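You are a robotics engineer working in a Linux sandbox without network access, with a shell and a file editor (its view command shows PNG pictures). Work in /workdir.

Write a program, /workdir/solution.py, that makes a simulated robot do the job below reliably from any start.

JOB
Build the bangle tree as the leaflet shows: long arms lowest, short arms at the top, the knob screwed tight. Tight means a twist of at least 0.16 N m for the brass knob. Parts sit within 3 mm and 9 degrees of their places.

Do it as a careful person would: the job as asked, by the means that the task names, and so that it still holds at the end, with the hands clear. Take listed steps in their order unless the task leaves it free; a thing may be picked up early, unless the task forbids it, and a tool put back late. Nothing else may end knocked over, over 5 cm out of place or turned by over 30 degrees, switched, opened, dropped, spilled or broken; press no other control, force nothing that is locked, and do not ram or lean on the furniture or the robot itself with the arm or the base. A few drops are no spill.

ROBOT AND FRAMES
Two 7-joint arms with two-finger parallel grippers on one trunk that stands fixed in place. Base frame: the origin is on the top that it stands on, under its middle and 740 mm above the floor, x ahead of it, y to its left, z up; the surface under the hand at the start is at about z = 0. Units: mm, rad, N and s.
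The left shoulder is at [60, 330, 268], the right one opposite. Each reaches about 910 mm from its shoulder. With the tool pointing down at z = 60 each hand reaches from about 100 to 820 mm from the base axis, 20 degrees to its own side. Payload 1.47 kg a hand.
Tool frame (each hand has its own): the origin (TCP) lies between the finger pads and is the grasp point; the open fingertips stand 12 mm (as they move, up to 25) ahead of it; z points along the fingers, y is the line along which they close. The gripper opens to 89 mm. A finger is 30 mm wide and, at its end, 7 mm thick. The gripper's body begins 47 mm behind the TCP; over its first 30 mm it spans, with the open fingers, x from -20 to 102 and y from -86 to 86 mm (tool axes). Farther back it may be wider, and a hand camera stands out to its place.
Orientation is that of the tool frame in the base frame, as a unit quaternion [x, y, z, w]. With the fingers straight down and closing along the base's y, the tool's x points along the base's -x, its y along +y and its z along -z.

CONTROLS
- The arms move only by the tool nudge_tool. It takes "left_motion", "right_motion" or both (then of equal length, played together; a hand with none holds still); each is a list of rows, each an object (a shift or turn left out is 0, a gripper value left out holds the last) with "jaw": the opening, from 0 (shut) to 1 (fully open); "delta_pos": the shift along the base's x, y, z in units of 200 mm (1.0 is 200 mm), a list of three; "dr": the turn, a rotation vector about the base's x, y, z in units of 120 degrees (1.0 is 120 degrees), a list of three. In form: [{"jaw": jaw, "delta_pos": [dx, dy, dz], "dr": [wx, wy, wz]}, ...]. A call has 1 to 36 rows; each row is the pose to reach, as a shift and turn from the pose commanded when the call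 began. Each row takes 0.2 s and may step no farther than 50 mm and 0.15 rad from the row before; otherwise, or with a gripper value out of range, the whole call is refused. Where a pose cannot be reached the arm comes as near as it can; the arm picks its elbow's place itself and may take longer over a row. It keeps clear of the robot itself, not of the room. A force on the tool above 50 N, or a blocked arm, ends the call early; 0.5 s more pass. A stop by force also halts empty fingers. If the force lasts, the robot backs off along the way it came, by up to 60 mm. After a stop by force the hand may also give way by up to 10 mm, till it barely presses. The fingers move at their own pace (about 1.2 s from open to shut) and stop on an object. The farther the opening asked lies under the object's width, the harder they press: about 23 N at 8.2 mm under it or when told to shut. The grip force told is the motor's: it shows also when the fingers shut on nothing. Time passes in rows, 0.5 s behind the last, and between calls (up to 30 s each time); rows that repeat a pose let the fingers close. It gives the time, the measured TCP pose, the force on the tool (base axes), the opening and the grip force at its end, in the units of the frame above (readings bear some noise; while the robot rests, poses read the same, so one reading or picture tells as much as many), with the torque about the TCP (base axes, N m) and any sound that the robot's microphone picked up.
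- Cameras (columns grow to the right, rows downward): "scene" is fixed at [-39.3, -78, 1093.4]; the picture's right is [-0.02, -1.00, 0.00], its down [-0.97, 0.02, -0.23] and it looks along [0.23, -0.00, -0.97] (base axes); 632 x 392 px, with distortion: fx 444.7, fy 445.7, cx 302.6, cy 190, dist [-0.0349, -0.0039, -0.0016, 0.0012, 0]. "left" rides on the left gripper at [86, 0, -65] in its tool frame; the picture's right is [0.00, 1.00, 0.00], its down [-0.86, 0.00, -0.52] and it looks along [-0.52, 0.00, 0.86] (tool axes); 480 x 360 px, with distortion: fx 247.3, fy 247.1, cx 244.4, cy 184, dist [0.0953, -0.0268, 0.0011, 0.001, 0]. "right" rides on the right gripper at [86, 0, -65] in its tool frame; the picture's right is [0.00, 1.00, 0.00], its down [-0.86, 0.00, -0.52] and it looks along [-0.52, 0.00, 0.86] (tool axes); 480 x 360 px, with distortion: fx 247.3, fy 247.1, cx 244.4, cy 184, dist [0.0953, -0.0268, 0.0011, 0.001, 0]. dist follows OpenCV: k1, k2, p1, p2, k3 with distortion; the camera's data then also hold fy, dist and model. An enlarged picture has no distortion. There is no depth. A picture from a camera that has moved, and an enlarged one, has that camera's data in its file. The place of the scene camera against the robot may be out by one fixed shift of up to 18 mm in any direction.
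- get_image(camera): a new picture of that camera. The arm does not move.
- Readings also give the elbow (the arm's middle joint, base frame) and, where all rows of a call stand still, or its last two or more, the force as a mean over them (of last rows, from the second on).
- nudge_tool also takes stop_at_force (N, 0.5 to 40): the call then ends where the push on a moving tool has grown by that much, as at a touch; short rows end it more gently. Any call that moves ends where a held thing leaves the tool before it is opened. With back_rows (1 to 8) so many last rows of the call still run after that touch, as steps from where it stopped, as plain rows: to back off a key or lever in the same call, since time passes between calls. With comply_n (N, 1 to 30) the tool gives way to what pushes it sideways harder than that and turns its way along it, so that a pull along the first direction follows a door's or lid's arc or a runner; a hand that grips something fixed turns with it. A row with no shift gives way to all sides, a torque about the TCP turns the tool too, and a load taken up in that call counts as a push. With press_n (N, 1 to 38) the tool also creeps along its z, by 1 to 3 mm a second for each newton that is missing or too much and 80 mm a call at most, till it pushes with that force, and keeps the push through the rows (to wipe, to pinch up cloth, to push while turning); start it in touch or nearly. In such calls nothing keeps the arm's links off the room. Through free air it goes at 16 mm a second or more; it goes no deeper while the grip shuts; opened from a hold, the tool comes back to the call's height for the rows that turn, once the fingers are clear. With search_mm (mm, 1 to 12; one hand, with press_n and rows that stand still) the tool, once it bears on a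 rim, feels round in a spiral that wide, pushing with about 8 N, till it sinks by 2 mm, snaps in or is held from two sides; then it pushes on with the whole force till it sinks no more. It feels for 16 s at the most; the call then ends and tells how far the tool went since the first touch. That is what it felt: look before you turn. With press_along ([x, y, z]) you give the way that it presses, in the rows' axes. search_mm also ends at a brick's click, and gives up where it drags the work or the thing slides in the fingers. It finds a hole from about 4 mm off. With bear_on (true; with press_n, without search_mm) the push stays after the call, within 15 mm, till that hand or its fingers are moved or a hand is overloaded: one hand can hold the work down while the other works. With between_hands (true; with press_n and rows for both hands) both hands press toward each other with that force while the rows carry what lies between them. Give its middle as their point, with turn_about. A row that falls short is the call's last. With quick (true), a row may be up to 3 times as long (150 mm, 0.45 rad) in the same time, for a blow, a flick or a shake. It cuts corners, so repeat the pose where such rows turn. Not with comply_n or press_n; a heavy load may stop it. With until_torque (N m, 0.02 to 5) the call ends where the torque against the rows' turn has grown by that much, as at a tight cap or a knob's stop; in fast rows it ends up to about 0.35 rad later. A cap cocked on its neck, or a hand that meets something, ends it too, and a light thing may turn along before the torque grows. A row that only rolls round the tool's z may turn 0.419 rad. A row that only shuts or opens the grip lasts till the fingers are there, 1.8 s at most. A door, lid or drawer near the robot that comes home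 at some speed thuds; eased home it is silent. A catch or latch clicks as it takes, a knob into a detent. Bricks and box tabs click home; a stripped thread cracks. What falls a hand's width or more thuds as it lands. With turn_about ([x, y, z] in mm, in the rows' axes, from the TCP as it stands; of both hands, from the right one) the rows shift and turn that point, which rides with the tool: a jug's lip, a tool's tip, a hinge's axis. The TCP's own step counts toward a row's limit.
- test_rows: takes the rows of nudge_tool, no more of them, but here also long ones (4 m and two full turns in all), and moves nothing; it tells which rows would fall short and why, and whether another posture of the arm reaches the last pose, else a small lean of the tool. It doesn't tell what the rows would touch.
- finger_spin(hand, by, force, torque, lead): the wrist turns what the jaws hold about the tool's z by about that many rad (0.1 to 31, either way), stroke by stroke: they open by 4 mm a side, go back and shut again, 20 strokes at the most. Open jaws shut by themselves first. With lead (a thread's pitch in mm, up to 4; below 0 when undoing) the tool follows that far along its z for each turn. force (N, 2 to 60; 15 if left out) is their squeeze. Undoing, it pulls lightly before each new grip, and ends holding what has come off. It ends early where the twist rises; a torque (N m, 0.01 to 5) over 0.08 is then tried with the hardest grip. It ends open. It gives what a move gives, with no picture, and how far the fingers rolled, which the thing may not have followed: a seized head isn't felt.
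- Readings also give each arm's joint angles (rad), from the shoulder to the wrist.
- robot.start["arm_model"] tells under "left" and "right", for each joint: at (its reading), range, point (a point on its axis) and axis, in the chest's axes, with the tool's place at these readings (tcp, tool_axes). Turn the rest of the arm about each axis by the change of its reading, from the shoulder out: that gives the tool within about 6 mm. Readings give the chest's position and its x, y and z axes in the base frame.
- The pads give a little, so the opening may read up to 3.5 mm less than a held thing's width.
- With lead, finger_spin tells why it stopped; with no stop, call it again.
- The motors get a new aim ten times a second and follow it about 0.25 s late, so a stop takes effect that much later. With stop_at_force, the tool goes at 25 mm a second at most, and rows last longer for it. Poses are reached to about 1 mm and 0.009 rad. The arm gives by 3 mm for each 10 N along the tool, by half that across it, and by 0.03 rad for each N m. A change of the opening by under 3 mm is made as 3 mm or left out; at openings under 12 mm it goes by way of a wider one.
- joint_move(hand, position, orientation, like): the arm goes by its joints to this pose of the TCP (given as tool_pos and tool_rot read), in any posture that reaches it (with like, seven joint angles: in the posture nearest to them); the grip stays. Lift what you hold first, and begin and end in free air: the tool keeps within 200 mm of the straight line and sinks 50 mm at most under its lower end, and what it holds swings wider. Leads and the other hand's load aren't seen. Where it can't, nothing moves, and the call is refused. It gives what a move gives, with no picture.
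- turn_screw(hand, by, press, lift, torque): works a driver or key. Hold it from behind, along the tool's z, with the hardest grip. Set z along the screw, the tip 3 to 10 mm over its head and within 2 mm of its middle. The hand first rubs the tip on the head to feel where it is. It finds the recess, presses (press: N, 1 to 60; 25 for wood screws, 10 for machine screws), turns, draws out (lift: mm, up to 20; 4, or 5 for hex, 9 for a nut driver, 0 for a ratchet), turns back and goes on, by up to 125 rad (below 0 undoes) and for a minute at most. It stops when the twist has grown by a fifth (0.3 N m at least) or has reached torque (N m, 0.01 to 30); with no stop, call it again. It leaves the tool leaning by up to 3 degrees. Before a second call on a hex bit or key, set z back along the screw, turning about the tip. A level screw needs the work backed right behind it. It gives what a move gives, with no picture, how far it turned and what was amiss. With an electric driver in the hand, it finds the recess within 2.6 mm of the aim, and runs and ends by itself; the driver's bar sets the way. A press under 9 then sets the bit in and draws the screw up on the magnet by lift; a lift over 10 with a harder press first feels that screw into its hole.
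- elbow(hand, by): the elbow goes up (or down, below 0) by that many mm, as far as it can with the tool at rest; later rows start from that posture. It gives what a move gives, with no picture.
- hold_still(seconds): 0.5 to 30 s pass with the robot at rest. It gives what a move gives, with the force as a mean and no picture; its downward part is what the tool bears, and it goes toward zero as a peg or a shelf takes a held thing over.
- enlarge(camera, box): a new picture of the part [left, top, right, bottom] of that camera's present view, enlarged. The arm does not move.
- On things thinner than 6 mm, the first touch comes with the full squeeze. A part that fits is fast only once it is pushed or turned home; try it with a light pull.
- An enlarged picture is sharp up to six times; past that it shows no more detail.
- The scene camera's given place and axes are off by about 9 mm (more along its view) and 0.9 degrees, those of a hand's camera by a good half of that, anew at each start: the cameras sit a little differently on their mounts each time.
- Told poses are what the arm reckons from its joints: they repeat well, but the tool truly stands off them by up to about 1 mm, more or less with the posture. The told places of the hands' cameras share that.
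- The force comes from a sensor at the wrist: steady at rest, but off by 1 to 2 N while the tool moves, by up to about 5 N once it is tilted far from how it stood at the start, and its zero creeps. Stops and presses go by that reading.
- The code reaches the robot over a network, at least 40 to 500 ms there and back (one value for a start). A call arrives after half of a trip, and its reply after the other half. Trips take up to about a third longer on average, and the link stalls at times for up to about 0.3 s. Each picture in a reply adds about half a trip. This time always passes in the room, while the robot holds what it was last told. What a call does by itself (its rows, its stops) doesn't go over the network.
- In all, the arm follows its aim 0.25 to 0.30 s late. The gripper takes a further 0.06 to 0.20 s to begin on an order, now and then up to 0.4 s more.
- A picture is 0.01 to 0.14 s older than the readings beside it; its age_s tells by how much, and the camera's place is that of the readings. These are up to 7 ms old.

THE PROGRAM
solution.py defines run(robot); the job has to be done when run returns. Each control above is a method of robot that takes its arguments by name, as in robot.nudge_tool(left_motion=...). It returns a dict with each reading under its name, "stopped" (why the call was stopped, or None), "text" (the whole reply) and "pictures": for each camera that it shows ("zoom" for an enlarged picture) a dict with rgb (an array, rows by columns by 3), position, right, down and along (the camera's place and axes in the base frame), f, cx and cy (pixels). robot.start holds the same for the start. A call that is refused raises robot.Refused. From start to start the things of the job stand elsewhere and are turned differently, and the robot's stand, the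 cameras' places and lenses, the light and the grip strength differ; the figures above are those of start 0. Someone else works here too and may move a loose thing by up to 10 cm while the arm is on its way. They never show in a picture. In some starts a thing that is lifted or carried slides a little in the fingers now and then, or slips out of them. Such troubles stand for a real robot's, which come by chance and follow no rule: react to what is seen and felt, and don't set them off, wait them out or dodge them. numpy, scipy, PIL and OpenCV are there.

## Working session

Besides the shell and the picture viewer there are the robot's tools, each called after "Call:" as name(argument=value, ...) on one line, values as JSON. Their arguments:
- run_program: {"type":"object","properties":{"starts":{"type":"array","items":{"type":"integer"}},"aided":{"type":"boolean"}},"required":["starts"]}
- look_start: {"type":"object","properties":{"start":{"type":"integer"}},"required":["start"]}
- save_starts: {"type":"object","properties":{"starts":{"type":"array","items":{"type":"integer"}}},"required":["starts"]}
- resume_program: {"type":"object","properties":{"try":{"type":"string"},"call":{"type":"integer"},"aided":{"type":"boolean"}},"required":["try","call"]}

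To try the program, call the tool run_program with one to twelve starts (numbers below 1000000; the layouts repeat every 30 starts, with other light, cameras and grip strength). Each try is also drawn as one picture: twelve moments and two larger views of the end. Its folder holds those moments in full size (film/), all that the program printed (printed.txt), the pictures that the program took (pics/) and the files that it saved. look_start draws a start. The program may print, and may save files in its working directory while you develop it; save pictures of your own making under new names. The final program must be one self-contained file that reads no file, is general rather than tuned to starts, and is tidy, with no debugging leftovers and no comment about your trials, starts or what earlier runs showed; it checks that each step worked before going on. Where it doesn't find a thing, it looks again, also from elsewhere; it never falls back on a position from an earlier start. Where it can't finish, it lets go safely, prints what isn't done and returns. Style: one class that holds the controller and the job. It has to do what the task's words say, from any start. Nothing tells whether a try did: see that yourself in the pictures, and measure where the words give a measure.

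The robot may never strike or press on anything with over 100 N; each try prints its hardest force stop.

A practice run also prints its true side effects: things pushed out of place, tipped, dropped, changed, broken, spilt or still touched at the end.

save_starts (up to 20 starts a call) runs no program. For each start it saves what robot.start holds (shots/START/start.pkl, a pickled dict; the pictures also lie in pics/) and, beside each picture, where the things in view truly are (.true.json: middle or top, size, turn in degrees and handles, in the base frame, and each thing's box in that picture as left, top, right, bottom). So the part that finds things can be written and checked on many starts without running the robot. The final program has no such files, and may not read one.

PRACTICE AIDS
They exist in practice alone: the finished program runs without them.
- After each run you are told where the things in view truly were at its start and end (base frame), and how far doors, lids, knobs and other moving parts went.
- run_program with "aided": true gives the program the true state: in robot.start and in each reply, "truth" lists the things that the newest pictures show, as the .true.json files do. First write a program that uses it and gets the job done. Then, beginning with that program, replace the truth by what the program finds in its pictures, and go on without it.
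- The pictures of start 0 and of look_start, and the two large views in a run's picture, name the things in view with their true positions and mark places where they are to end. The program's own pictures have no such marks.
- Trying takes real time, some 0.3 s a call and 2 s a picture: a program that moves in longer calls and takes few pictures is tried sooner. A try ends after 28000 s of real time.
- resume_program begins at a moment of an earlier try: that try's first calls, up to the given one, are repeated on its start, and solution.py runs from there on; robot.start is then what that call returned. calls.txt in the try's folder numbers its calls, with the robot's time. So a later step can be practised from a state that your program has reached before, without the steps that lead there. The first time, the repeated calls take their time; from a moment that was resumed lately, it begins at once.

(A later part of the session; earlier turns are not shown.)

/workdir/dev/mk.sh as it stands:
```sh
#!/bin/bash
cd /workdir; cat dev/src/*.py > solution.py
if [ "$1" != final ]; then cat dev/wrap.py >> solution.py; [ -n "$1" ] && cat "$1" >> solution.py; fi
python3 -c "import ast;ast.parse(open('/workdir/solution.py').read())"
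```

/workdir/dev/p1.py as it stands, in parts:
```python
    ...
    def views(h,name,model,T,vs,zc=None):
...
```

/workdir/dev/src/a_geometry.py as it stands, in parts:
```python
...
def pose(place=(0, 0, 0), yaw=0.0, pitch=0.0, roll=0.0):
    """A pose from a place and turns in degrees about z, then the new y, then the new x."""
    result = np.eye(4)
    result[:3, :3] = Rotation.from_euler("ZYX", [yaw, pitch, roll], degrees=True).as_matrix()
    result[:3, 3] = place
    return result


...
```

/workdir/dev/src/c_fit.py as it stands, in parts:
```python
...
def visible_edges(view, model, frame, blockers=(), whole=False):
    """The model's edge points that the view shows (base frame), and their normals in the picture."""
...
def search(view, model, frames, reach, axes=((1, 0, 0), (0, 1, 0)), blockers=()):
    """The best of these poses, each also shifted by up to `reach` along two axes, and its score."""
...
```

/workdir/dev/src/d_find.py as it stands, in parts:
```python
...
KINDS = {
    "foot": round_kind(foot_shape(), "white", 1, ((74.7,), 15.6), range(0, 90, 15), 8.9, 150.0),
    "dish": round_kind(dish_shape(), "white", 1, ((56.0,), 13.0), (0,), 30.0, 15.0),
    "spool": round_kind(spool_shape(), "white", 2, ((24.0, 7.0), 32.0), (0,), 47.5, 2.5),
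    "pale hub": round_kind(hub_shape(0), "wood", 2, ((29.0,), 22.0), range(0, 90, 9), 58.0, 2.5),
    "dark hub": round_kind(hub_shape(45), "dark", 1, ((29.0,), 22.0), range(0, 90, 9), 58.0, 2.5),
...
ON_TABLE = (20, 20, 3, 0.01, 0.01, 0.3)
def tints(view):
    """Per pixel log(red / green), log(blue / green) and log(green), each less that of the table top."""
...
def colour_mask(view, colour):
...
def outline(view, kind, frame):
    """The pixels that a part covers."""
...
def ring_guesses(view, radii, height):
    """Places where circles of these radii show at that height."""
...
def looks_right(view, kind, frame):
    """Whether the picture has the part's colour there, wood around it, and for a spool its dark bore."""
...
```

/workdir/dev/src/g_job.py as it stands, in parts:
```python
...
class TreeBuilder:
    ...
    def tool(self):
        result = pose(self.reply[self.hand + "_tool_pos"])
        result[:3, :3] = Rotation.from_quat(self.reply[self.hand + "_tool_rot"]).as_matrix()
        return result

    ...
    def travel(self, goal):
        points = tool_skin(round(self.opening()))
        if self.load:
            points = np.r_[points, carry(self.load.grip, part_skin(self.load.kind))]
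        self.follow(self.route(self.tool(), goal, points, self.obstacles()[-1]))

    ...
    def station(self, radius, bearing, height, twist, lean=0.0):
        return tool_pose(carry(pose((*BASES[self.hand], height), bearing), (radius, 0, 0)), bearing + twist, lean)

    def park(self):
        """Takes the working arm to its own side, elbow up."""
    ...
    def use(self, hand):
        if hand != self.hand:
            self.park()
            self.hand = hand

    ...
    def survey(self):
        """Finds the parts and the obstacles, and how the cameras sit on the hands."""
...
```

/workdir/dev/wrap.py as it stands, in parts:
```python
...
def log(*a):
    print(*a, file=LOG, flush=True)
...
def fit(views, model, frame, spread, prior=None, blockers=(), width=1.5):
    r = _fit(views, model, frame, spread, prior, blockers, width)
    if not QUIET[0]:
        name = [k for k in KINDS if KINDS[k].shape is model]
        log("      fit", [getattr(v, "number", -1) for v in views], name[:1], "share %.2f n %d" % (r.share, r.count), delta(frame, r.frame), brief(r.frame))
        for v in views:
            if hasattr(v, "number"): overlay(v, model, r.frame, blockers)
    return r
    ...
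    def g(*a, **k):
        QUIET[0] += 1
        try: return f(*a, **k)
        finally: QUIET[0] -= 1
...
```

```bash
cd /workdir; cut -c1-230 runs/012_start0/log.txt | grep -v "^        off" | head -150; wc -l solution.py
```

```text
    t1.5 r nudge 4 [383.9 -257.6 399.9|-179.9 0.1 -180.0] F [ 0.4  0.  -0.2] o 88.8 j3 -0.7 j7 -2.5 right joints allow a turn about the tool's z of: [6.109, -1.571]
    t5.8 r joint 0 [31.3 -659.0 399.4|-94.9 -0.1 -179.8] F [ 0.1 -0.2 -0.4] o 88.8 j3 0.0 j7 -0.0 
    t6.9 r joint 0 [31.5 -659.0 399.6|-94.8 -0.1 -179.9] F [ 0.3 -0.2 -0.1] o 88.8 j3 0.0 j7 -0.0 
    t7.8 l nudge 1 [377.6 103.5 338.5|-179.9 0.0 180.0] F [0.1 0.  0. ] o 88.8 j3 -0.1 j7 -2.5 left joints allow a turn about the tool's z of: [0.524, -5.76]
    t12.8 l nudge 20 [453.9 399.6 379.7|-50.0 -25.1 180.0] F [ 0.4 -0.5  0.1] o 88.8 j3 -0.4 j7 -1.2 left joints allow a turn about the tool's z of: [2.967, -4.538]
    t16.9 l nudge 15 [423.9 120.2 380.5|39.8 -24.7 -179.9] F [0.3 0.  0.1] o 88.8 j3 0.8 j7 1.2 left joints allow a turn about the tool's z of: [4.538, -2.793]
    t21.3 l nudge 16 [237.8 -6.3 380.1|-62.1 -25.1 -179.8] F [0.7 0.1 0. ] o 88.8 j3 0.3 j7 -0.3 left joints allow a turn about the tool's z of: [4.014, -3.84]
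    t24.4 l nudge 10 [394.4 -68.2 379.4|-119.8 -24.9 179.7] F [ 0.2 -0.3  0.3] o 88.8 j3 -0.1 j7 -1.5 left joints allow a turn about the tool's z of: [1.571, -4.538]
    t26.1 l nudge 3 [394.1 -67.9 400.3|-119.7 -24.8 179.7] F [ 0.3 -0.3  0.2] o 88.8 j3 -0.1 j7 -1.4 left joints allow a turn about the tool's z of: [1.571, -4.363]
    t29.9 l joint 0 [31.5 658.6 399.6|95.1 0.1 -179.9] F [ 0.2 -0.2  0. ] o 88.8 j3 0.0 j7 -0.0 
    t30.9 r nudge 1 [31.4 -659.0 399.6|-94.8 -0.2 -179.8] F [ 0.4 -0.3  0. ] o 88.8 j3 0.0 j7 -0.0 right joints allow a turn about the tool's z of: [3.665, -4.363]
    t33.1 r nudge 7 [158.3 -696.8 380.9|-75.1 -24.8 179.5] F [-0.2  0.2 -0.2] o 88.8 j3 0.1 j7 -0.1 right joints allow a turn about the tool's z of: [4.014, -4.014]
    t37.6 r nudge 17 [366.8 -586.8 379.3|29.6 -24.9 -179.7] F [ 0.   0.4 -0.7] o 88.8 j3 -0.1 j7 -1.5 right joints allow a turn about the tool's z of: [4.712, -1.571]
    t41.8 r nudge 15 [459.0 -330.0 379.7|-59.5 -25.1 179.7] F [ 0.  -0.2 -0.3] o 88.8 j3 0.9 j7 0.7 right joints allow a turn about the tool's z of: [2.967, -4.363]
    t47.8 r nudge 24 [366.8 -72.6 380.8|99.7 -25.0 -179.8] F [-0.2  0.1 -0.5] o 88.8 j3 0.4 j7 -1.5 right joints allow a turn about the tool's z of: [4.887, -1.571]
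    t51.7 r nudge 14 [214.3 16.7 379.5|16.3 -25.3 -179.8] F [ 0.3  0.3 -0.2] o 88.8 j3 0.8 j7 0.2 right joints allow a turn about the tool's z of: [1.92, -4.014]
survey cpu 64 {'left': array([  1.48,  -1.49, -11.51,   0.27,  -0.5 ,  -0.24]), 'right': array([-4.  ,  3.58, -6.82,  0.43, -0.6 ,  0.32])}
   foot [302.5 -72.6 0.0|54.2 0.0 0.0] 1.78
   spool [218.1 -270.1 0.0|0.0 0.0 0.0] 1.87
   dish [428.2 -262.1 0.0|0.0 0.0 0.0] 1.71
   spool [551.2 -411.3 0.0|0.0 0.0 0.0] 1.53
   long arm [390.3 70.9 0.0|3.4 0.0 0.0] 1.51
   long arm [468.8 153.9 0.0|3.9 0.0 0.0] 1.39
   long arm [455.6 -16.6 0.0|-113.0 0.0 0.0] 1.39
   short arm [348.3 143.4 0.0|47.8 0.0 0.0] 1.27
   short arm [225.8 80.9 0.0|-29.4 0.0 0.0] 1.21
   medium arm [424.9 265.0 0.0|-115.6 0.0 0.0] 1.19
   pale hub [300.3 -226.6 0.0|78.8 0.0 0.0] 1.18
   knob [416.8 -439.9 0.0|0.0 0.0 0.0] 1.16
   short arm [237.4 201.0 0.0|38.3 0.0 0.0] 1.15
   medium arm [119.9 59.3 0.0|17.7 0.0 0.0] 1.15
   short arm [172.0 280.7 0.0|5.9 0.0 0.0] 1.06
   long arm [539.0 234.8 0.0|171.0 0.0 0.0] 1.04
   medium arm [120.3 -6.0 0.0|-1.1 0.0 0.0] 0.98
   medium arm [331.6 296.1 0.0|-158.8 0.0 0.0] 0.87
   pale hub [117.3 -210.2 0.0|-1.5 0.0 0.0] 0.84
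    t84.7 r nudge 8 [265.5 -59.6 259.4|-20.4 -30.8 179.9] F [-0.5 -0.3 -0.2] o 88.8 j3 1.0 j7 0.6 right joints allow a turn about the tool's z of: [0.698, -4.712]
      fit [10, 11] ['foot'] share 1.00 n 240 (-0.09 -0.46 -0.09|-0.12 0.02 -1.56) [302.1 -73.4 -0.1|57.6 0.0 -0.1]
STEP ('dish', 16, 0) t 84.7
  plan dish right cost 2.1 take [432.1 -247.5 43.0|75.0 40.0 180.0] give [306.6 -59.0 59.0|72.6 40.0 180.0] cpu 0.8
    t88.2 r nudge 1 [265.3 -59.5 259.4|-20.4 -30.8 179.9] F [-0.2 -0.1 -0.2] o 44.5 j3 1.0 j7 0.6 right joints allow a turn about the tool's z of: [0.698, -4.712]
    t92.9 r nudge 19 [432.2 -247.4 98.0|74.9 40.1 -179.8] F [-0.3 -0.3 -0.1] o 44.5 j3 1.9 j7 -1.0 right joints allow a turn about the tool's z of: [4.887, -2.443]
      fit [12] ['dish'] share 0.92 n 390 (0.11 0.75 1.07|0.08 0.02 0.00) [428.8 -262.3 1.1|0.0 0.0 0.1]
    t94.7 r nudge 3 [433.0 -247.7 79.0|74.9 40.1 -179.8] F [0.1 0.1 0.3] o 44.5 j3 2.0 j7 -1.0 right joints allow a turn about the tool's z of: [4.712, -2.443]
    t97.1 r nudge 8 [432.1 -247.6 42.5|75.0 40.0 179.5] F [-0.1 -0.1  0.4] o 44.5 j3 2.1 j7 -1.0 right joints allow a turn about the tool's z of: [4.712, -2.443]
    t98.7 r nudge 1 [432.0 -247.6 42.7|75.2 40.0 179.6] F [-0.1 -0.1  0.6] o 32.0 j3 2.1 j7 -1.0 right joints allow a turn about the tool's z of: [4.712, -2.443]
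    t101.8 r nudge 11 [305.6 -59.2 252.4|73.0 39.8 179.6] F [ 0.2 -0.2 -0.7] o 32.0 j3 1.8 j7 -0.7 right joints allow a turn about the tool's z of: [1.745, -2.618]
      fit [13] ['dish'] share 0.80 n 249 (0.28 0.15 1.39|0.05 -0.04 -0.00) [302.1 -73.5 211.0|-2.2 -0.1 0.2]
      fit [13] ['foot'] share 0.98 n 160 (0.08 -0.48 -0.00|0.04 0.01 0.19) [302.5 -73.6 -0.0|57.8 0.0 0.0]
    t103.2 r nudge 1 [306.1 -58.6 244.6|73.2 39.9 179.6] F [-0.2  0.  -0.7] o 32.0 j3 1.8 j7 -0.7 right joints allow a turn about the tool's z of: [1.745, -2.618]
      fit [14] ['dish'] share 0.74 n 227 (-0.00 -0.55 -0.54|0.14 -0.03 -0.00) [302.6 -73.5 202.7|-2.0 -0.1 0.3]
      fit [14] ['foot'] share 0.98 n 140 (0.00 -0.64 0.00|0.04 0.01 0.20) [302.6 -73.8 0.0|57.8 0.0 0.0]
    t104.6 r nudge 1 [306.7 -58.6 240.6|72.9 40.5 -179.9] F [ 0.   0.2 -0.2] o 32.0 j3 1.8 j7 -0.7 right joints allow a turn about the tool's z of: [1.745, -2.618]
    t109.1 r nudge 19 [306.9 -59.2 217.5|72.9 40.3 179.3] F [-0.5 -0.1 -0.2] o 32.0 j3 1.8 j7 -0.7 right joints allow a turn about the tool's z of: [1.571, -2.618]
    t116.3 r nudge 32 [305.5 -58.6 61.1|73.1 39.9 179.8] F [ 0.2 -0.2 -0.4] o 32.0 j3 2.1 j7 -0.7 right joints allow a turn about the tool's z of: [1.047, -2.793]
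    t118.1 r nudge 5 [306.2 -58.3 58.7|73.1 40.0 179.6] F [-0.4  0.2  0.4] o 32.0 j3 2.1 j7 -0.7 right joints allow a turn about the tool's z of: [0.873, -2.793]|stopped in row 5 (right hand): the force on the tool changed by as m
    t119.5 r nudge 1 [306.2 -58.3 58.7|73.1 40.0 179.6] F [-0.4  0.   0.2] o 39.2 j3 2.1 j7 -0.7 right joints allow a turn about the tool's z of: [0.873, -2.793]
    t124.0 r nudge 17 [308.9 -112.5 259.9|99.8 -31.0 180.0] F [ 0.4  0.2 -0.9] o 39.2 j3 0.3 j7 -1.7 right joints allow a turn about the tool's z of: [5.061, -2.793]
      fit [15, 16] ['foot'] share 0.93 n 212 (-0.26 0.07 -0.06|0.02 0.06 -0.26) [302.8 -73.6 -0.1|57.4 0.1 0.0]
      fit [15] ['dish'] share 0.99 n 333 (-0.59 0.83 -0.04|0.25 0.15 -0.00) [302.3 -72.7 16.0|-2.6 0.1 0.3]
STEP ('pale hub', 56, 0) t 124.0
  plan pale hub right cost 1.4 take [313.3 -229.1 28.2|-11.2 40.0 180.0] give [313.9 -80.7 84.2|-32.6 40.0 180.0] cpu 0.7
    t127.3 r nudge 1 [308.9 -112.5 259.8|100.0 -30.8 179.9] F [-0.3  0.2 -0.5] o 72.0 j3 0.3 j7 -1.7 right joints allow a turn about the tool's z of: [5.061, -2.793]
    t132.2 r nudge 20 [313.6 -229.5 82.6|-11.2 40.1 -179.8] F [-0.1  0.3 -0.7] o 72.0 j3 1.1 j7 0.5 right joints allow a turn about the tool's z of: [2.618, -4.538]
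      fit [17] ['pale hub'] share 0.86 n 401 (-0.03 -1.66 1.29|0.02 0.11 0.26) [299.5 -228.4 1.3|79.1 0.1 0.0]
    t134.0 r nudge 3 [311.9 -231.0 63.7|-10.7 40.1 -179.9] F [ 0.3  0.3 -0.2] o 72.0 j3 1.1 j7 0.5 right joints allow a turn about the tool's z of: [2.793, -4.538]
    t136.4 r nudge 8 [312.2 -230.8 28.3|-11.1 39.8 179.6] F [-0.3  0.2 -0.2] o 72.0 j3 1.0 j7 0.5 right joints allow a turn about the tool's z of: [2.793, -4.363]
    t138.5 r nudge 1 [312.5 -230.8 28.5|-11.1 39.6 179.5] F [-0.4  0.2 -0.1] o 57.2 j3 1.0 j7 0.5 right joints allow a turn about the tool's z of: [2.793, -4.363]
    t141.6 r nudge 10 [314.1 -80.2 237.8|-33.1 39.7 179.4] F [ 0.3  0.  -0.7] o 57.2 j3 1.2 j7 0.6 right joints allow a turn about the tool's z of: [2.967, -3.665]
      fit [18] ['pale hub'] share 0.65 n 184 (-1.29 -0.41 0.40|-1.87 0.15 -3.15) [302.5 -74.5 209.7|54.1 0.2 -1.8]
      fit [18] ['foot'] share 0.87 n 194 (-0.01 0.43 -0.01|-0.02 -0.00 -0.08) [302.5 -73.4 -0.0|57.3 -0.0 -0.0]
    t143.4 r nudge 3 [315.3 -79.7 231.4|-29.5 41.4 -179.7] F [-0.4  0.6 -0.6] o 57.2 j3 1.3 j7 0.6 right joints allow a turn about the tool's z of: [2.967, -3.665]
      fit [19] ['pale hub'] share 0.69 n 199 (0.44 -0.14 -0.10|0.13 -0.03 -3.26) [303.2 -73.6 203.6|53.8 -0.4 0.0]
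      fit [19] ['foot'] share 0.75 n 152 (0.18 0.80 0.48|-0.03 -0.07 0.64) [302.2 -73.0 0.5|58.0 -0.1 -0.0]
    t145.2 r nudge 3 [315.1 -78.2 226.7|-25.3 41.4 179.9] F [ 0.1  0.4 -1. ] o 57.2 j3 1.4 j7 0.6 right joints allow a turn about the tool's z of: [3.142, -3.665]
    t149.8 r nudge 19 [314.4 -77.9 207.7|-25.5 41.5 179.8] F [-0.5  0.2  0.1] o 57.2 j3 1.5 j7 0.6 right joints allow a turn about the tool's z of: [3.142, -5.061]|stopped in row 19 (right hand): the force on the tool changed by a
Traceback (most recent call last):
  File "solution.py", line 1140, in run
    JOB(d)
    ~~~^^^
  File "solution.py", line 1145, in JOB
    def JOB(d): d.build()
                ~~~~~~~^^
  File "solution.py", line 1059, in build
    self.add(*step)
    ~~~~~~~~^^^^^^^
  File "solution.py", line 1130, in add
    log("STEP", step, "t", self.reply["time_s"]); return super().add(*step)
                                                         ~~~~~~~~~~~^^^^^^^
  File "solution.py", line 1045, in add
    raise RuntimeError(f"the {kind} stuck {short:.0f} mm short of its seat")
RuntimeError: the pale hub stuck 123 mm short of its seat

1145 solution.py
```

```bash
cd /workdir; wc -l dev/src/* dev/wrap.py; cat > dev/v.py <<'EOF'
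import sys,cv2,glob,numpy as np
run=glob.glob(f'/workdir/runs/{int(sys.argv[1]):03d}_start'+(sys.argv[2]))[0]
import pickle
ims=[]; K=None
for a in sys.argv[3:]:
    raw=a.endswith('r'); n=int(a.rstrip('r')); im=None if raw else cv2.imread(f'{run}/v{n:03d}.jpg')
    if im is None:
        K=K or {k['number']:k for k in pickle.load(open(run+'/views.pkl','rb'))}; im=np.ascontiguousarray(K[n]['rgb'][:,:,::-1])
    cv2.putText(im,a,(4,16),0,0.6,(0,255,255),2); ims.append(im)
cols=3 if len(ims)>4 or len(ims)==3 else 2
cols=min(cols,len(ims))
while len(ims)%cols: ims.append(ims[0]*0)
cv2.imwrite('/workdir/pics/a.png',np.vstack([np.hstack(ims[i:i+cols]) for i in range(0,len(ims),cols)]))
EOF
python3 dev/v.py 12 0 13 17 18 18r 19 15; grep "off" runs/012_start0/log.txt | tr '\n' ' ' | sed 's/ \+/ /g'
```

```text
   59 dev/src/a_geometry.py
  100 dev/src/b_shapes.py
  140 dev/src/c_fit.py
  183 dev/src/d_find.py
   75 dev/src/e_paths.py
  132 dev/src/f_room.py
  375 dev/src/g_job.py
   81 dev/wrap.py
 1145 total
 off [-0.2 0. -0.1] 0.00 deg off [-0.02 0.14 -0.3 ] 0.11 deg off [0.17 0.2 0.5 ] 0.30 deg off [-0.6 -0.78 0.1 ] 0.20 deg off [ 0.15 0.14 -0.6 ] 0.29 deg off [-0.3 0.3 0.3] 0.16 deg off [-0.05 0.25 0.9 ] 0.54 deg off [ 0.38 0.32 -0.7 ] 0.42 deg off [-1. 0. -0.3] 0.45 deg off [0.38 0.28 0.8 ] 0.27 deg off [-0.26 -0.45 -0.5 ] 0.58 deg off [ 0.62 -0.64 -0.26] 0.52 deg off [0.13 0.09 0.05] 0.27 deg off [0.32 0.04 1.05] 0.27 deg off [-0.58 0.14 -0.45] 0.44 deg off [-0.3 -0.35 -0.3 ] 0.23 deg off [0.02 0.55 0.3 ] 0.23 deg off [ 0.48 0.06 -0.21] 0.64 deg off [ 0.68 -0.54 -0.31] 0.30 deg off [-0.72 0.06 0.29] 0.29 deg off [-0.02 0.36 1.89] 0.17 deg off [-0.11 0.31 0.24] 0.24 deg off [ 0.33 -0.37 -0.57] 0.21 deg off [-0.51 -0.07 0.53] 0.19 deg off [-0.21 0.13 0.13] 0.35 deg off [ 0.04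 0.41 -0.7 ] 0.21 deg off [ 0.25 -0.73 0.73] 0.44 deg off [ 0.35 -0.12 -0.59] 0.21 deg off [-0.35 0.18 3.41] 0.19 deg 
```

View /workdir/pics/a.png

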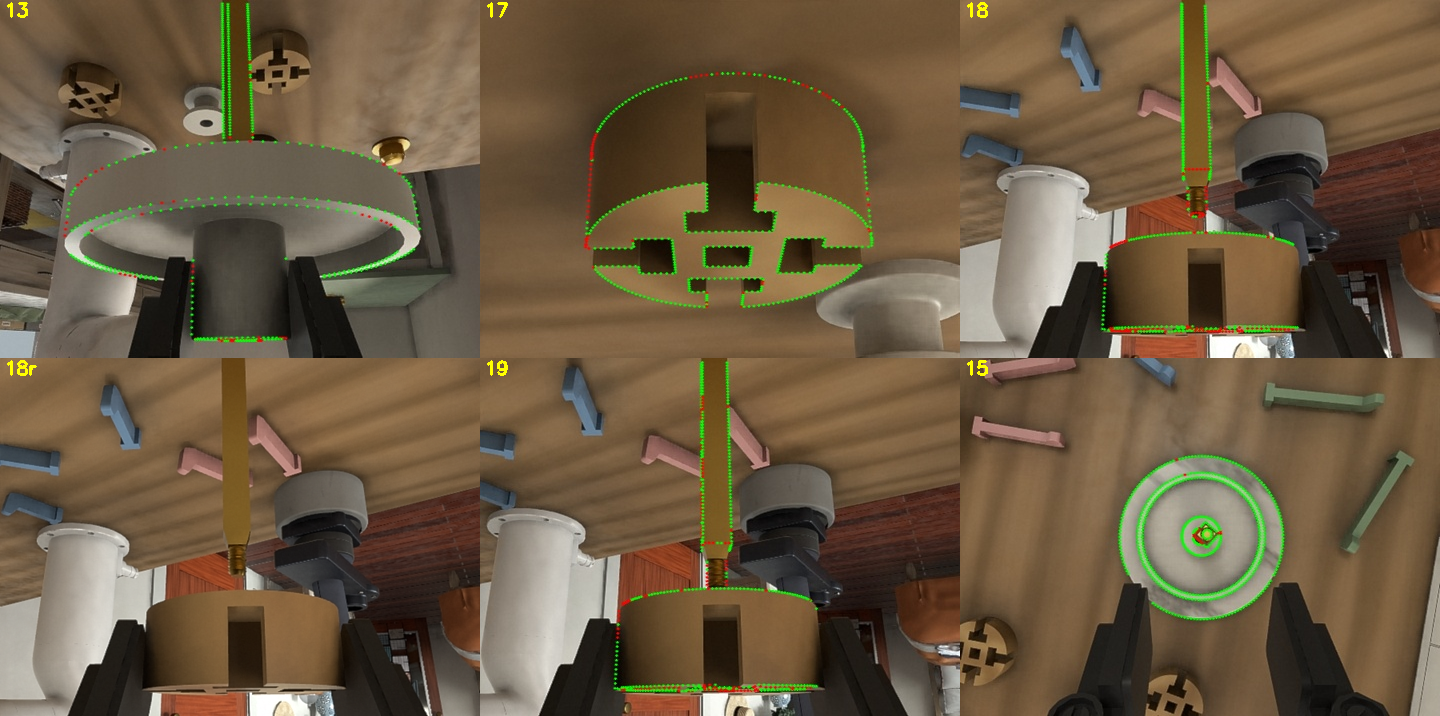

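```bash
cd /workdir; cat > dev/job_probe.py <<'EOF'
def JOB(d):
    d.park(); d.use("left"); d.use("right")
    d.travel(d.station(380, 20, 260, 0, 20))
    h = "right"
    base = d.tool(); cmd = np.zeros(3)
    def mv(v, n=1, extra=0, **k):
        nonlocal cmd
        v = np.array(v, float); a = d.tool(); t = d.reply["time_s"]
        rows = [{"delta_pos": (v * (i + 1) / n / 200).tolist()} for i in range(n)]; rows += [rows[-1]] * extra
        d.reply = d.robot.nudge_tool(right_motion=rows, **k); cmd = cmd + v
        b = d.tool()
        log("ask", v, n, extra, k, "got", b[:3, 3] - a[:3, 3], "err", b[:3, 3] - base[:3, 3] - cmd, "rot", np.degrees(Rotation.from_matrix(b[:3, :3] @ base[:3, :3].T).as_rotvec()), "dt %.1f" % (d.reply["time_s"] - t))
    for i in range(2): mv((0, 0, 0))
    for i in range(6): mv((0.2, 0, 0))
    for i in range(4): mv((0, -0.5, 0))
    for i in range(3): mv((0, 0, -1))
    for i in range(4): mv((0, 0, -4), 4, stop_at_force=4)
    mv((0, 0, 0))
    for i in range(2): mv((0, 0, 0), 5)
    for i in range(3): mv((0, 0, 20), 2, 4)
    for i in range(3): mv((0, 0, -20), 4, stop_at_force=4)
    for i in range(3): mv((0, 0, 0), 1, comply_n=2)
    for i in range(3): mv((0, 0, -4), 4, comply_n=2, stop_at_force=4)
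EOF
dev/mk.sh dev/job_probe.py
```

```text
(no output)
```

Call:
run_program(starts=[0])

```text
start 0: the program ran to its end; ended at 61 s after 40 calls; force stops 0; side effects: none; picture: runs/013_start0/film.png
truly, at the start (base frame, mm): marble foot middle [303.0, -72.0, 98.0], turned 58.0 degrees; pin dish middle [429.0, -261.0, 20.0], turned 165.0 degrees; pale hub middle [118.0, -210.0, 11.0], turned 179.0 degrees; long arm middle [454.0, -16.0, 14.0], turned -113.0 degrees; long arm middle [391.0, 71.0, 14.0], turned 3.0 degrees; long arm middle [469.0, 154.0, 14.0], turned 4.0 degrees; long arm middle [541.0, 238.0, 14.0], turned 171.0 degrees; spool middle [551.0, -411.0, 16.0], turned -8.0 degrees; dark hub middle [248.0, -384.0, 11.0], turned 7.0 degrees; medium arm middle [426.0, 267.0, 14.0], turned -115.0 degrees; medium arm middle [331.0, 296.0, 14.0], turned -159.0 degrees; medium arm middle [122.0, -5.0, 14.0], turned -1.0 degrees; medium arm middle [121.0, 60.0, 14.0], turned 18.0 degrees; spool middle [219.0, -268.0, 16.0], turned -12.0 degrees; pale hub middle [301.0, -228.0, 11.0], turned 79.0 degrees; short arm middle [226.0, 81.0, 14.0], turned -29.0 degrees
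truly, at the end (base frame, mm): marble foot middle [303.0, -72.0, 98.0], turned 58.0 degrees; pin dish middle [429.0, -261.0, 20.0], turned 165.0 degrees; pale hub middle [118.0, -210.0, 11.0], turned 179.0 degrees; long arm middle [454.0, -16.0, 14.0], turned -113.0 degrees; long arm middle [391.0, 71.0, 14.0], turned 3.0 degrees; long arm middle [469.0, 154.0, 14.0], turned 4.0 degrees; long arm middle [541.0, 238.0, 14.0], turned 171.0 degrees; dark hub middle [248.0, -384.0, 11.0], turned 7.0 degrees; medium arm middle [426.0, 267.0, 14.0], turned -115.0 degrees; medium arm middle [331.0, 296.0, 14.0], turned -159.0 degrees; medium arm middle [122.0, -5.0, 14.0], turned -1.0 degrees; medium arm middle [121.0, 60.0, 14.0], turned 18.0 degrees; spool middle [219.0, -268.0, 16.0], turned -12.0 degrees; pale hub middle [301.0, -228.0, 11.0], turned 79.0 degrees; short arm middle [226.0, 81.0, 14.0], turned -29.0 degrees; short arm middle [348.0, 144.0, 14.0], turned 48.0 degrees
t 60.8 built 0
```

```bash
cd /workdir; grep ask runs/013_start0/log.txt | sed 's/ \+/ /g'
```

```text
ask [0. 0. 0.] 1 0 {} got [0. 0. 0.1] err [0. 0. 0.1] rot [-0.02 -0. -0.11] dt 1.0
ask [0. 0. 0.] 1 0 {} got [0. 0. 0.] err [0. 0. 0.1] rot [-0.02 -0. -0.11] dt 0.9
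ask [0.2 0. 0. ] 1 0 {} got [0. 0. 0.] err [-0.2 0. 0.1] rot [-0.02 -0. -0.11] dt 1.0
ask [0.2 0. 0. ] 1 0 {} got [ 0.8 0. -0.2] err [ 0.4 0. -0.1] rot [-0.02 -0. -0.11] dt 1.0
ask [0.2 0. 0. ] 1 0 {} got [0.1 0. 0.1] err [0.3 0. 0. ] rot [-0.02 -0. -0.11] dt 1.0
ask [0.2 0. 0. ] 1 0 {} got [0. 0. 0.] err [0.1 0. 0. ] rot [-0.02 -0. -0.11] dt 0.9
ask [0.2 0. 0. ] 1 0 {} got [0. 0. 0.] err [-0.1 0. 0. ] rot [-0.02 -0. -0.11] dt 1.0
ask [0.2 0. 0. ] 1 0 {} got [0. 0. 0.] err [-0.3 0. 0. ] rot [-0.02 -0. -0.11] dt 1.0
ask [ 0. -0.5 0. ] 1 0 {} got [ 0. -1.1 0.1] err [-0.3 -0.6 0.1] rot [-0.02 -0. -0.11] dt 0.9
ask [ 0. -0.5 0. ] 1 0 {} got [ 0. 0. -0.1] err [-0.3 -0.1 0. ] rot [-0.02 -0. -0.11] dt 1.0
ask [ 0. -0.5 0. ] 1 0 {} got [ 0. -0.7 0. ] err [-0.3 -0.3 0. ] rot [-0.02 -0. -0.11] dt 0.9
ask [ 0. -0.5 0. ] 1 0 {} got [0. 0. 0.] err [-0.3 0.2 0. ] rot [-0.02 -0. -0.11] dt 1.0
ask [ 0. 0. -1.] 1 0 {} got [ 0. 0. -1.5] err [-0.3 0.2 -0.5] rot [-0.02 -0. -0.11] dt 1.0
ask [ 0. 0. -1.] 1 0 {} got [-0.1 -0.2 -0.6] err [-0.4 0. -0.1] rot [-0.02 -0. -0.11] dt 1.0
ask [ 0. 0. -1.] 1 0 {} got [ 0. 0. -1.3] err [-0.4 0. -0.4] rot [-0.02 -0. -0.11] dt 1.0
ask [ 0. 0. -4.] 4 0 {'stop_at_force': 4} got [ 0.8 -0.1 -3.5] err [ 0.4 -0.1 0.1] rot [-0.06 0.1 -0.23] dt 1.5
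ask [ 0. 0. -4.] 4 0 {'stop_at_force': 4} got [-0.2 -0.2 -4.2] err [ 0.2 -0.3 -0.1] rot [-0.02 -0. -0.11] dt 1.5
ask [ 0. 0. -4.] 4 0 {'stop_at_force': 4} got [ 0.2 0.3 -3.4] err [0.4 0. 0.5] rot [-0.02 -0. -0.11] dt 1.6
ask [ 0. 0. -4.] 4 0 {'stop_at_force': 4} got [-0.1 0. -4.5] err [0.3 0. 0. ] rot [-0.02 -0. -0.11] dt 1.5
ask [0. 0. 0.] 1 0 {} got [0.1 0. 0.2] err [0.4 0. 0.2] rot [-0.02 -0. -0.11] dt 1.0
ask [0. 0. 0.] 5 0 {} got [0. 0. 0.] err [0.4 0. 0.2] rot [-0.02 -0. -0.11] dt 1.8
ask [0. 0. 0.] 5 0 {} got [0. 0. 0.] err [0.4 0. 0.2] rot [-0.02 -0. -0.11] dt 1.7
ask [ 0. 0. 20.] 2 4 {} got [-0.3 0. 19.8] err [0.1 0. 0. ] rot [-0.02 -0. -0.11] dt 2.0
ask [ 0. 0. 20.] 2 4 {} got [-0.4 -0.2 19.9] err [-0.3 -0.2 -0.1] rot [-0.02 -0. -0.11] dt 1.9
ask [ 0. 0. 20.] 2 4 {} got [ 0.3 0.1 20.3] err [-0. -0.1 0.2] rot [-0.02 -0. -0.11] dt 2.0
ask [ 0. 0. -20.] 4 0 {'stop_at_force': 4} got [ 0.2 -0.1 -20.2] err [ 0.2 -0.2 0. ] rot [-0.02 -0. -0.11] dt 1.6
ask [ 0. 0. -20.] 4 0 {'stop_at_force': 4} got [ -0.1 -0.3 -20.1] err [ 0.1 -0.5 -0.1] rot [-0.04 0.11 -0.11] dt 1.5
ask [ 0. 0. -20.] 4 0 {'stop_at_force': 4} got [ 0.4 0.4 -19.9] err [ 0.5 -0.1 0. ] rot [-0.04 0.11 -0.11] dt 1.6
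ask [0. 0. 0.] 1 0 {'comply_n': 2} got [0.1 0. 0.1] err [ 0.6 -0.1 0.1] rot [-0.04 0.11 -0.11] dt 0.9
ask [0. 0. 0.] 1 0 {'comply_n': 2} got [0. 0. 0.] err [ 0.6 -0.1 0.1] rot [-0.04 0.11 -0.11] dt 1.0
ask [0. 0. 0.] 1 0 {'comply_n': 2} got [0. 0. 0.] err [ 0.6 -0.1 0.1] rot [-0.04 0.11 -0.11] dt 1.0
ask [ 0. 0. -4.] 4 0 {'comply_n': 2, 'stop_at_force': 4} got [-0.5 -0.2 -3.9] err [ 0.1 -0.3 0.2] rot [-0.04 0.11 -0.11] dt 1.6
ask [ 0. 0. -4.] 4 0 {'comply_n': 2, 'stop_at_force': 4} got [-0.6 0.2 -4.6] err [-0.5 -0.1 -0.4] rot [-0.04 0.11 -0.11] dt 1.6
ask [ 0. 0. -4.] 4 0 {'comply_n': 2, 'stop_at_force': 4} got [ 0.4 0. -3.6] err [-0.1 -0.1 0. ] rot [-0.04 0.11 -0.11] dt 1.6
```

```bash
cd /workdir; python3 dev/v.py 12 0 1 2 3 4 5 6 7 8 9
```

```text
[ WARN:0@0.016] global loadsave.cpp:275 findDecoder imread_('/workdir/runs/012_start0/v001.jpg'): can't open/read file: check file path/integrity
[ WARN:0@0.027] global loadsave.cpp:275 findDecoder imread_('/workdir/runs/012_start0/v002.jpg'): can't open/read file: check file path/integrity
[ WARN:0@0.028] global loadsave.cpp:275 findDecoder imread_('/workdir/runs/012_start0/v003.jpg'): can't open/read file: check file path/integrity
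[ WARN:0@0.029] global loadsave.cpp:275 findDecoder imread_('/workdir/runs/012_start0/v004.jpg'): can't open/read file: check file path/integrity
[ WARN:0@0.031] global loadsave.cpp:275 findDecoder imread_('/workdir/runs/012_start0/v005.jpg'): can't open/read file: check file path/integrity
[ WARN:0@0.032] global loadsave.cpp:275 findDecoder imread_('/workdir/runs/012_start0/v006.jpg'): can't open/read file: check file path/integrity
[ WARN:0@0.034] global loadsave.cpp:275 findDecoder imread_('/workdir/runs/012_start0/v007.jpg'): can't open/read file: check file path/integrity
[ WARN:0@0.035] global loadsave.cpp:275 findDecoder imread_('/workdir/runs/012_start0/v008.jpg'): can't open/read file: check file path/integrity
[ WARN:0@0.037] global loadsave.cpp:275 findDecoder imread_('/workdir/runs/012_start0/v009.jpg'): can't open/read file: check file path/integrity
```

View /workdir/pics/a.png

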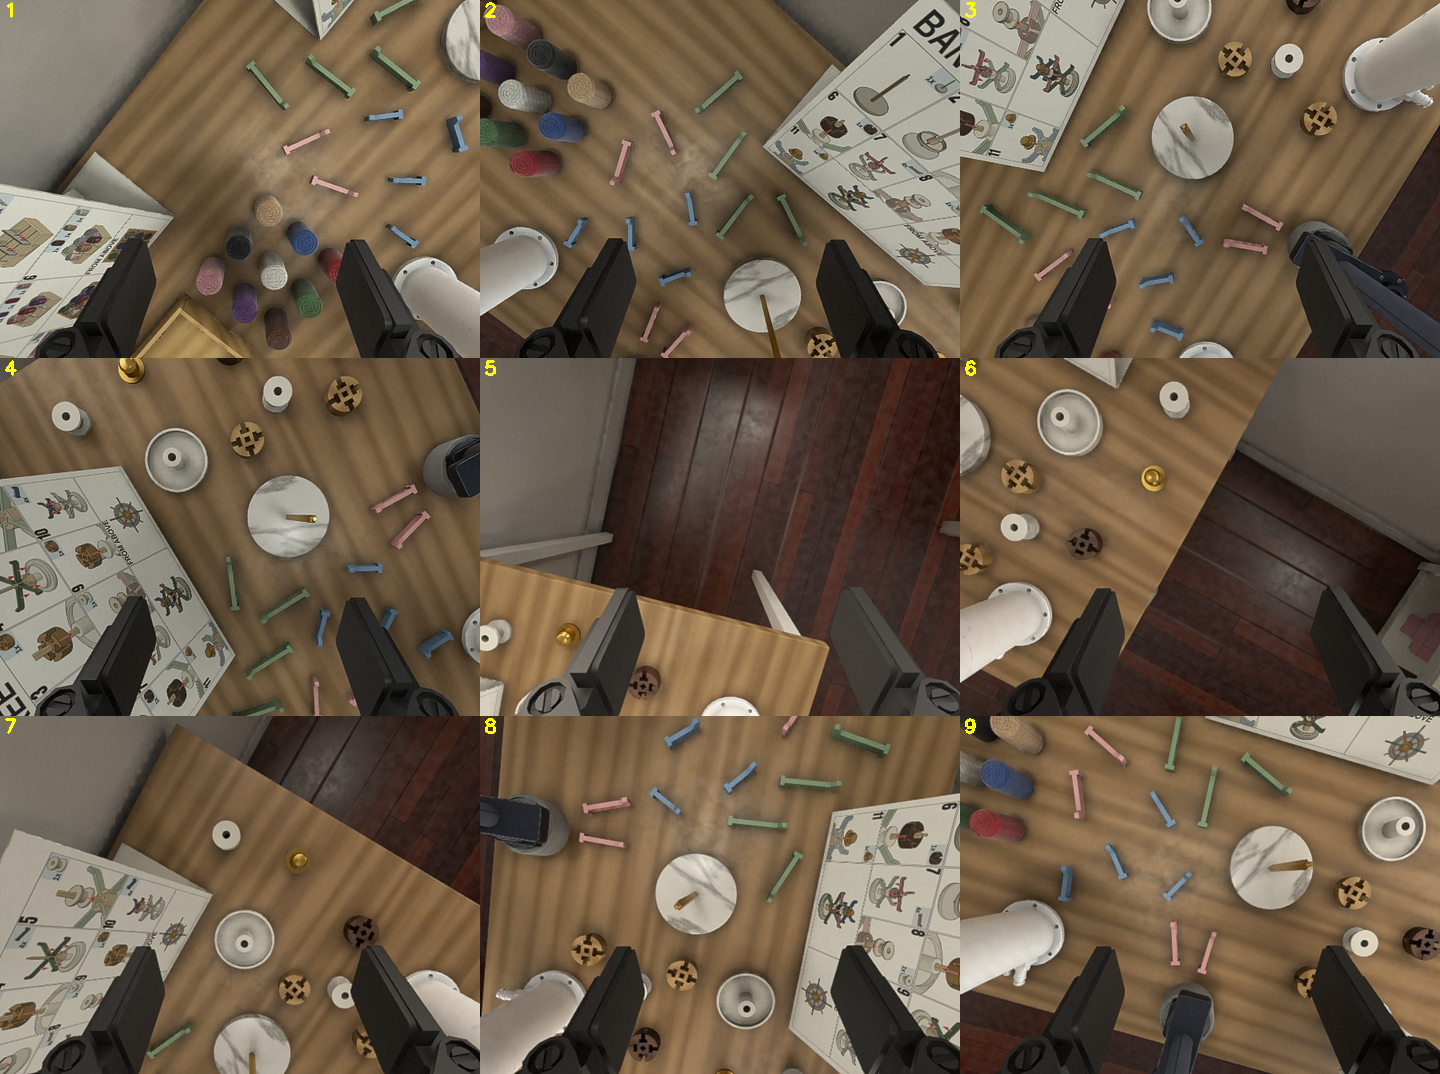

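```bash
cd /workdir; cat >> dev/lib.py <<'EOF'
def loadviews(n,s,fix=True):
    run=f'/workdir/runs/{n:03d}_start{s}'; V={k['number']:Record(**k,fields={}) for k in pickle.load(open(run+'/views.pkl','rb'))}
    S=pickle.load(open(run+'/survey.pkl','rb'))
    if fix:
        for i,v in V.items():
            if i<=S.get('count',9) and 'count' not in S: v.frame=v.frame@S['mounts'][v.hand]
    return V,S
EOF
cat > dev/t9.py <<'EOF'
from lib import *
V,S=loadviews(12,0)
k='dark hub'; m=KINDS[k].shape
for i in (5,6,7,8,9):
    v=V[i]; G=ring_guesses(v,*KINDS[k].rings); T=pose((248,-384,0),7)
    print(i,[round(norm(g[:2,3]-T[:2,3])) for g in G])
    f,sc=search(v,m,[T@pose(yaw=t) for t in range(0,90,9)],4); r=fit([v],m,f,ON_TABLE,width=2.5)
    ins=outline(v,k,r.frame); print(sc,r.share,r.count/len(visible_edges(v,m,r.frame,whole=True)[0]),colour_mask(v,'dark')[ins].mean(),np.median(tints(v)[ins],0),looks_right(v,k,r.frame))
EOF
python3 dev/t9.py
```

```text
5 [15, 168, 542, 317, 193, 563, 294, 263]
0.6186225142357452 0.7594339622641509 0.7594339622641509 0.7063318777292577 [ 0.05  0.12 -0.55] True
6 [303, 9, 164, 122, 326, 147, 231, 117]
0.5665638912264395 0.70276008492569 0.70276008492569 0.7145790554414785 [ 0.03  0.11 -0.47] True
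7 [303, 164, 8, 613, 117, 293, 207, 322]
0.6085421289779844 0.7163120567375887 0.7163120567375887 0.5965092402464066 [ 0.07  0.08 -0.67] True
8 [17, 164, 217, 610, 191, 242, 520, 613]
0.6219773231388364 0.7297297297297297 0.7297297297297297 0.6119073869900772 [ 0.05  0.09 -0.56] True
9 [121, 18, 164, 784, 822, 782, 183, 788]
0.6439268672066275 0.7591240875912408 0.6568421052631579 0.4507042253521127 [ 0.03  0.11 -0.45] True
```

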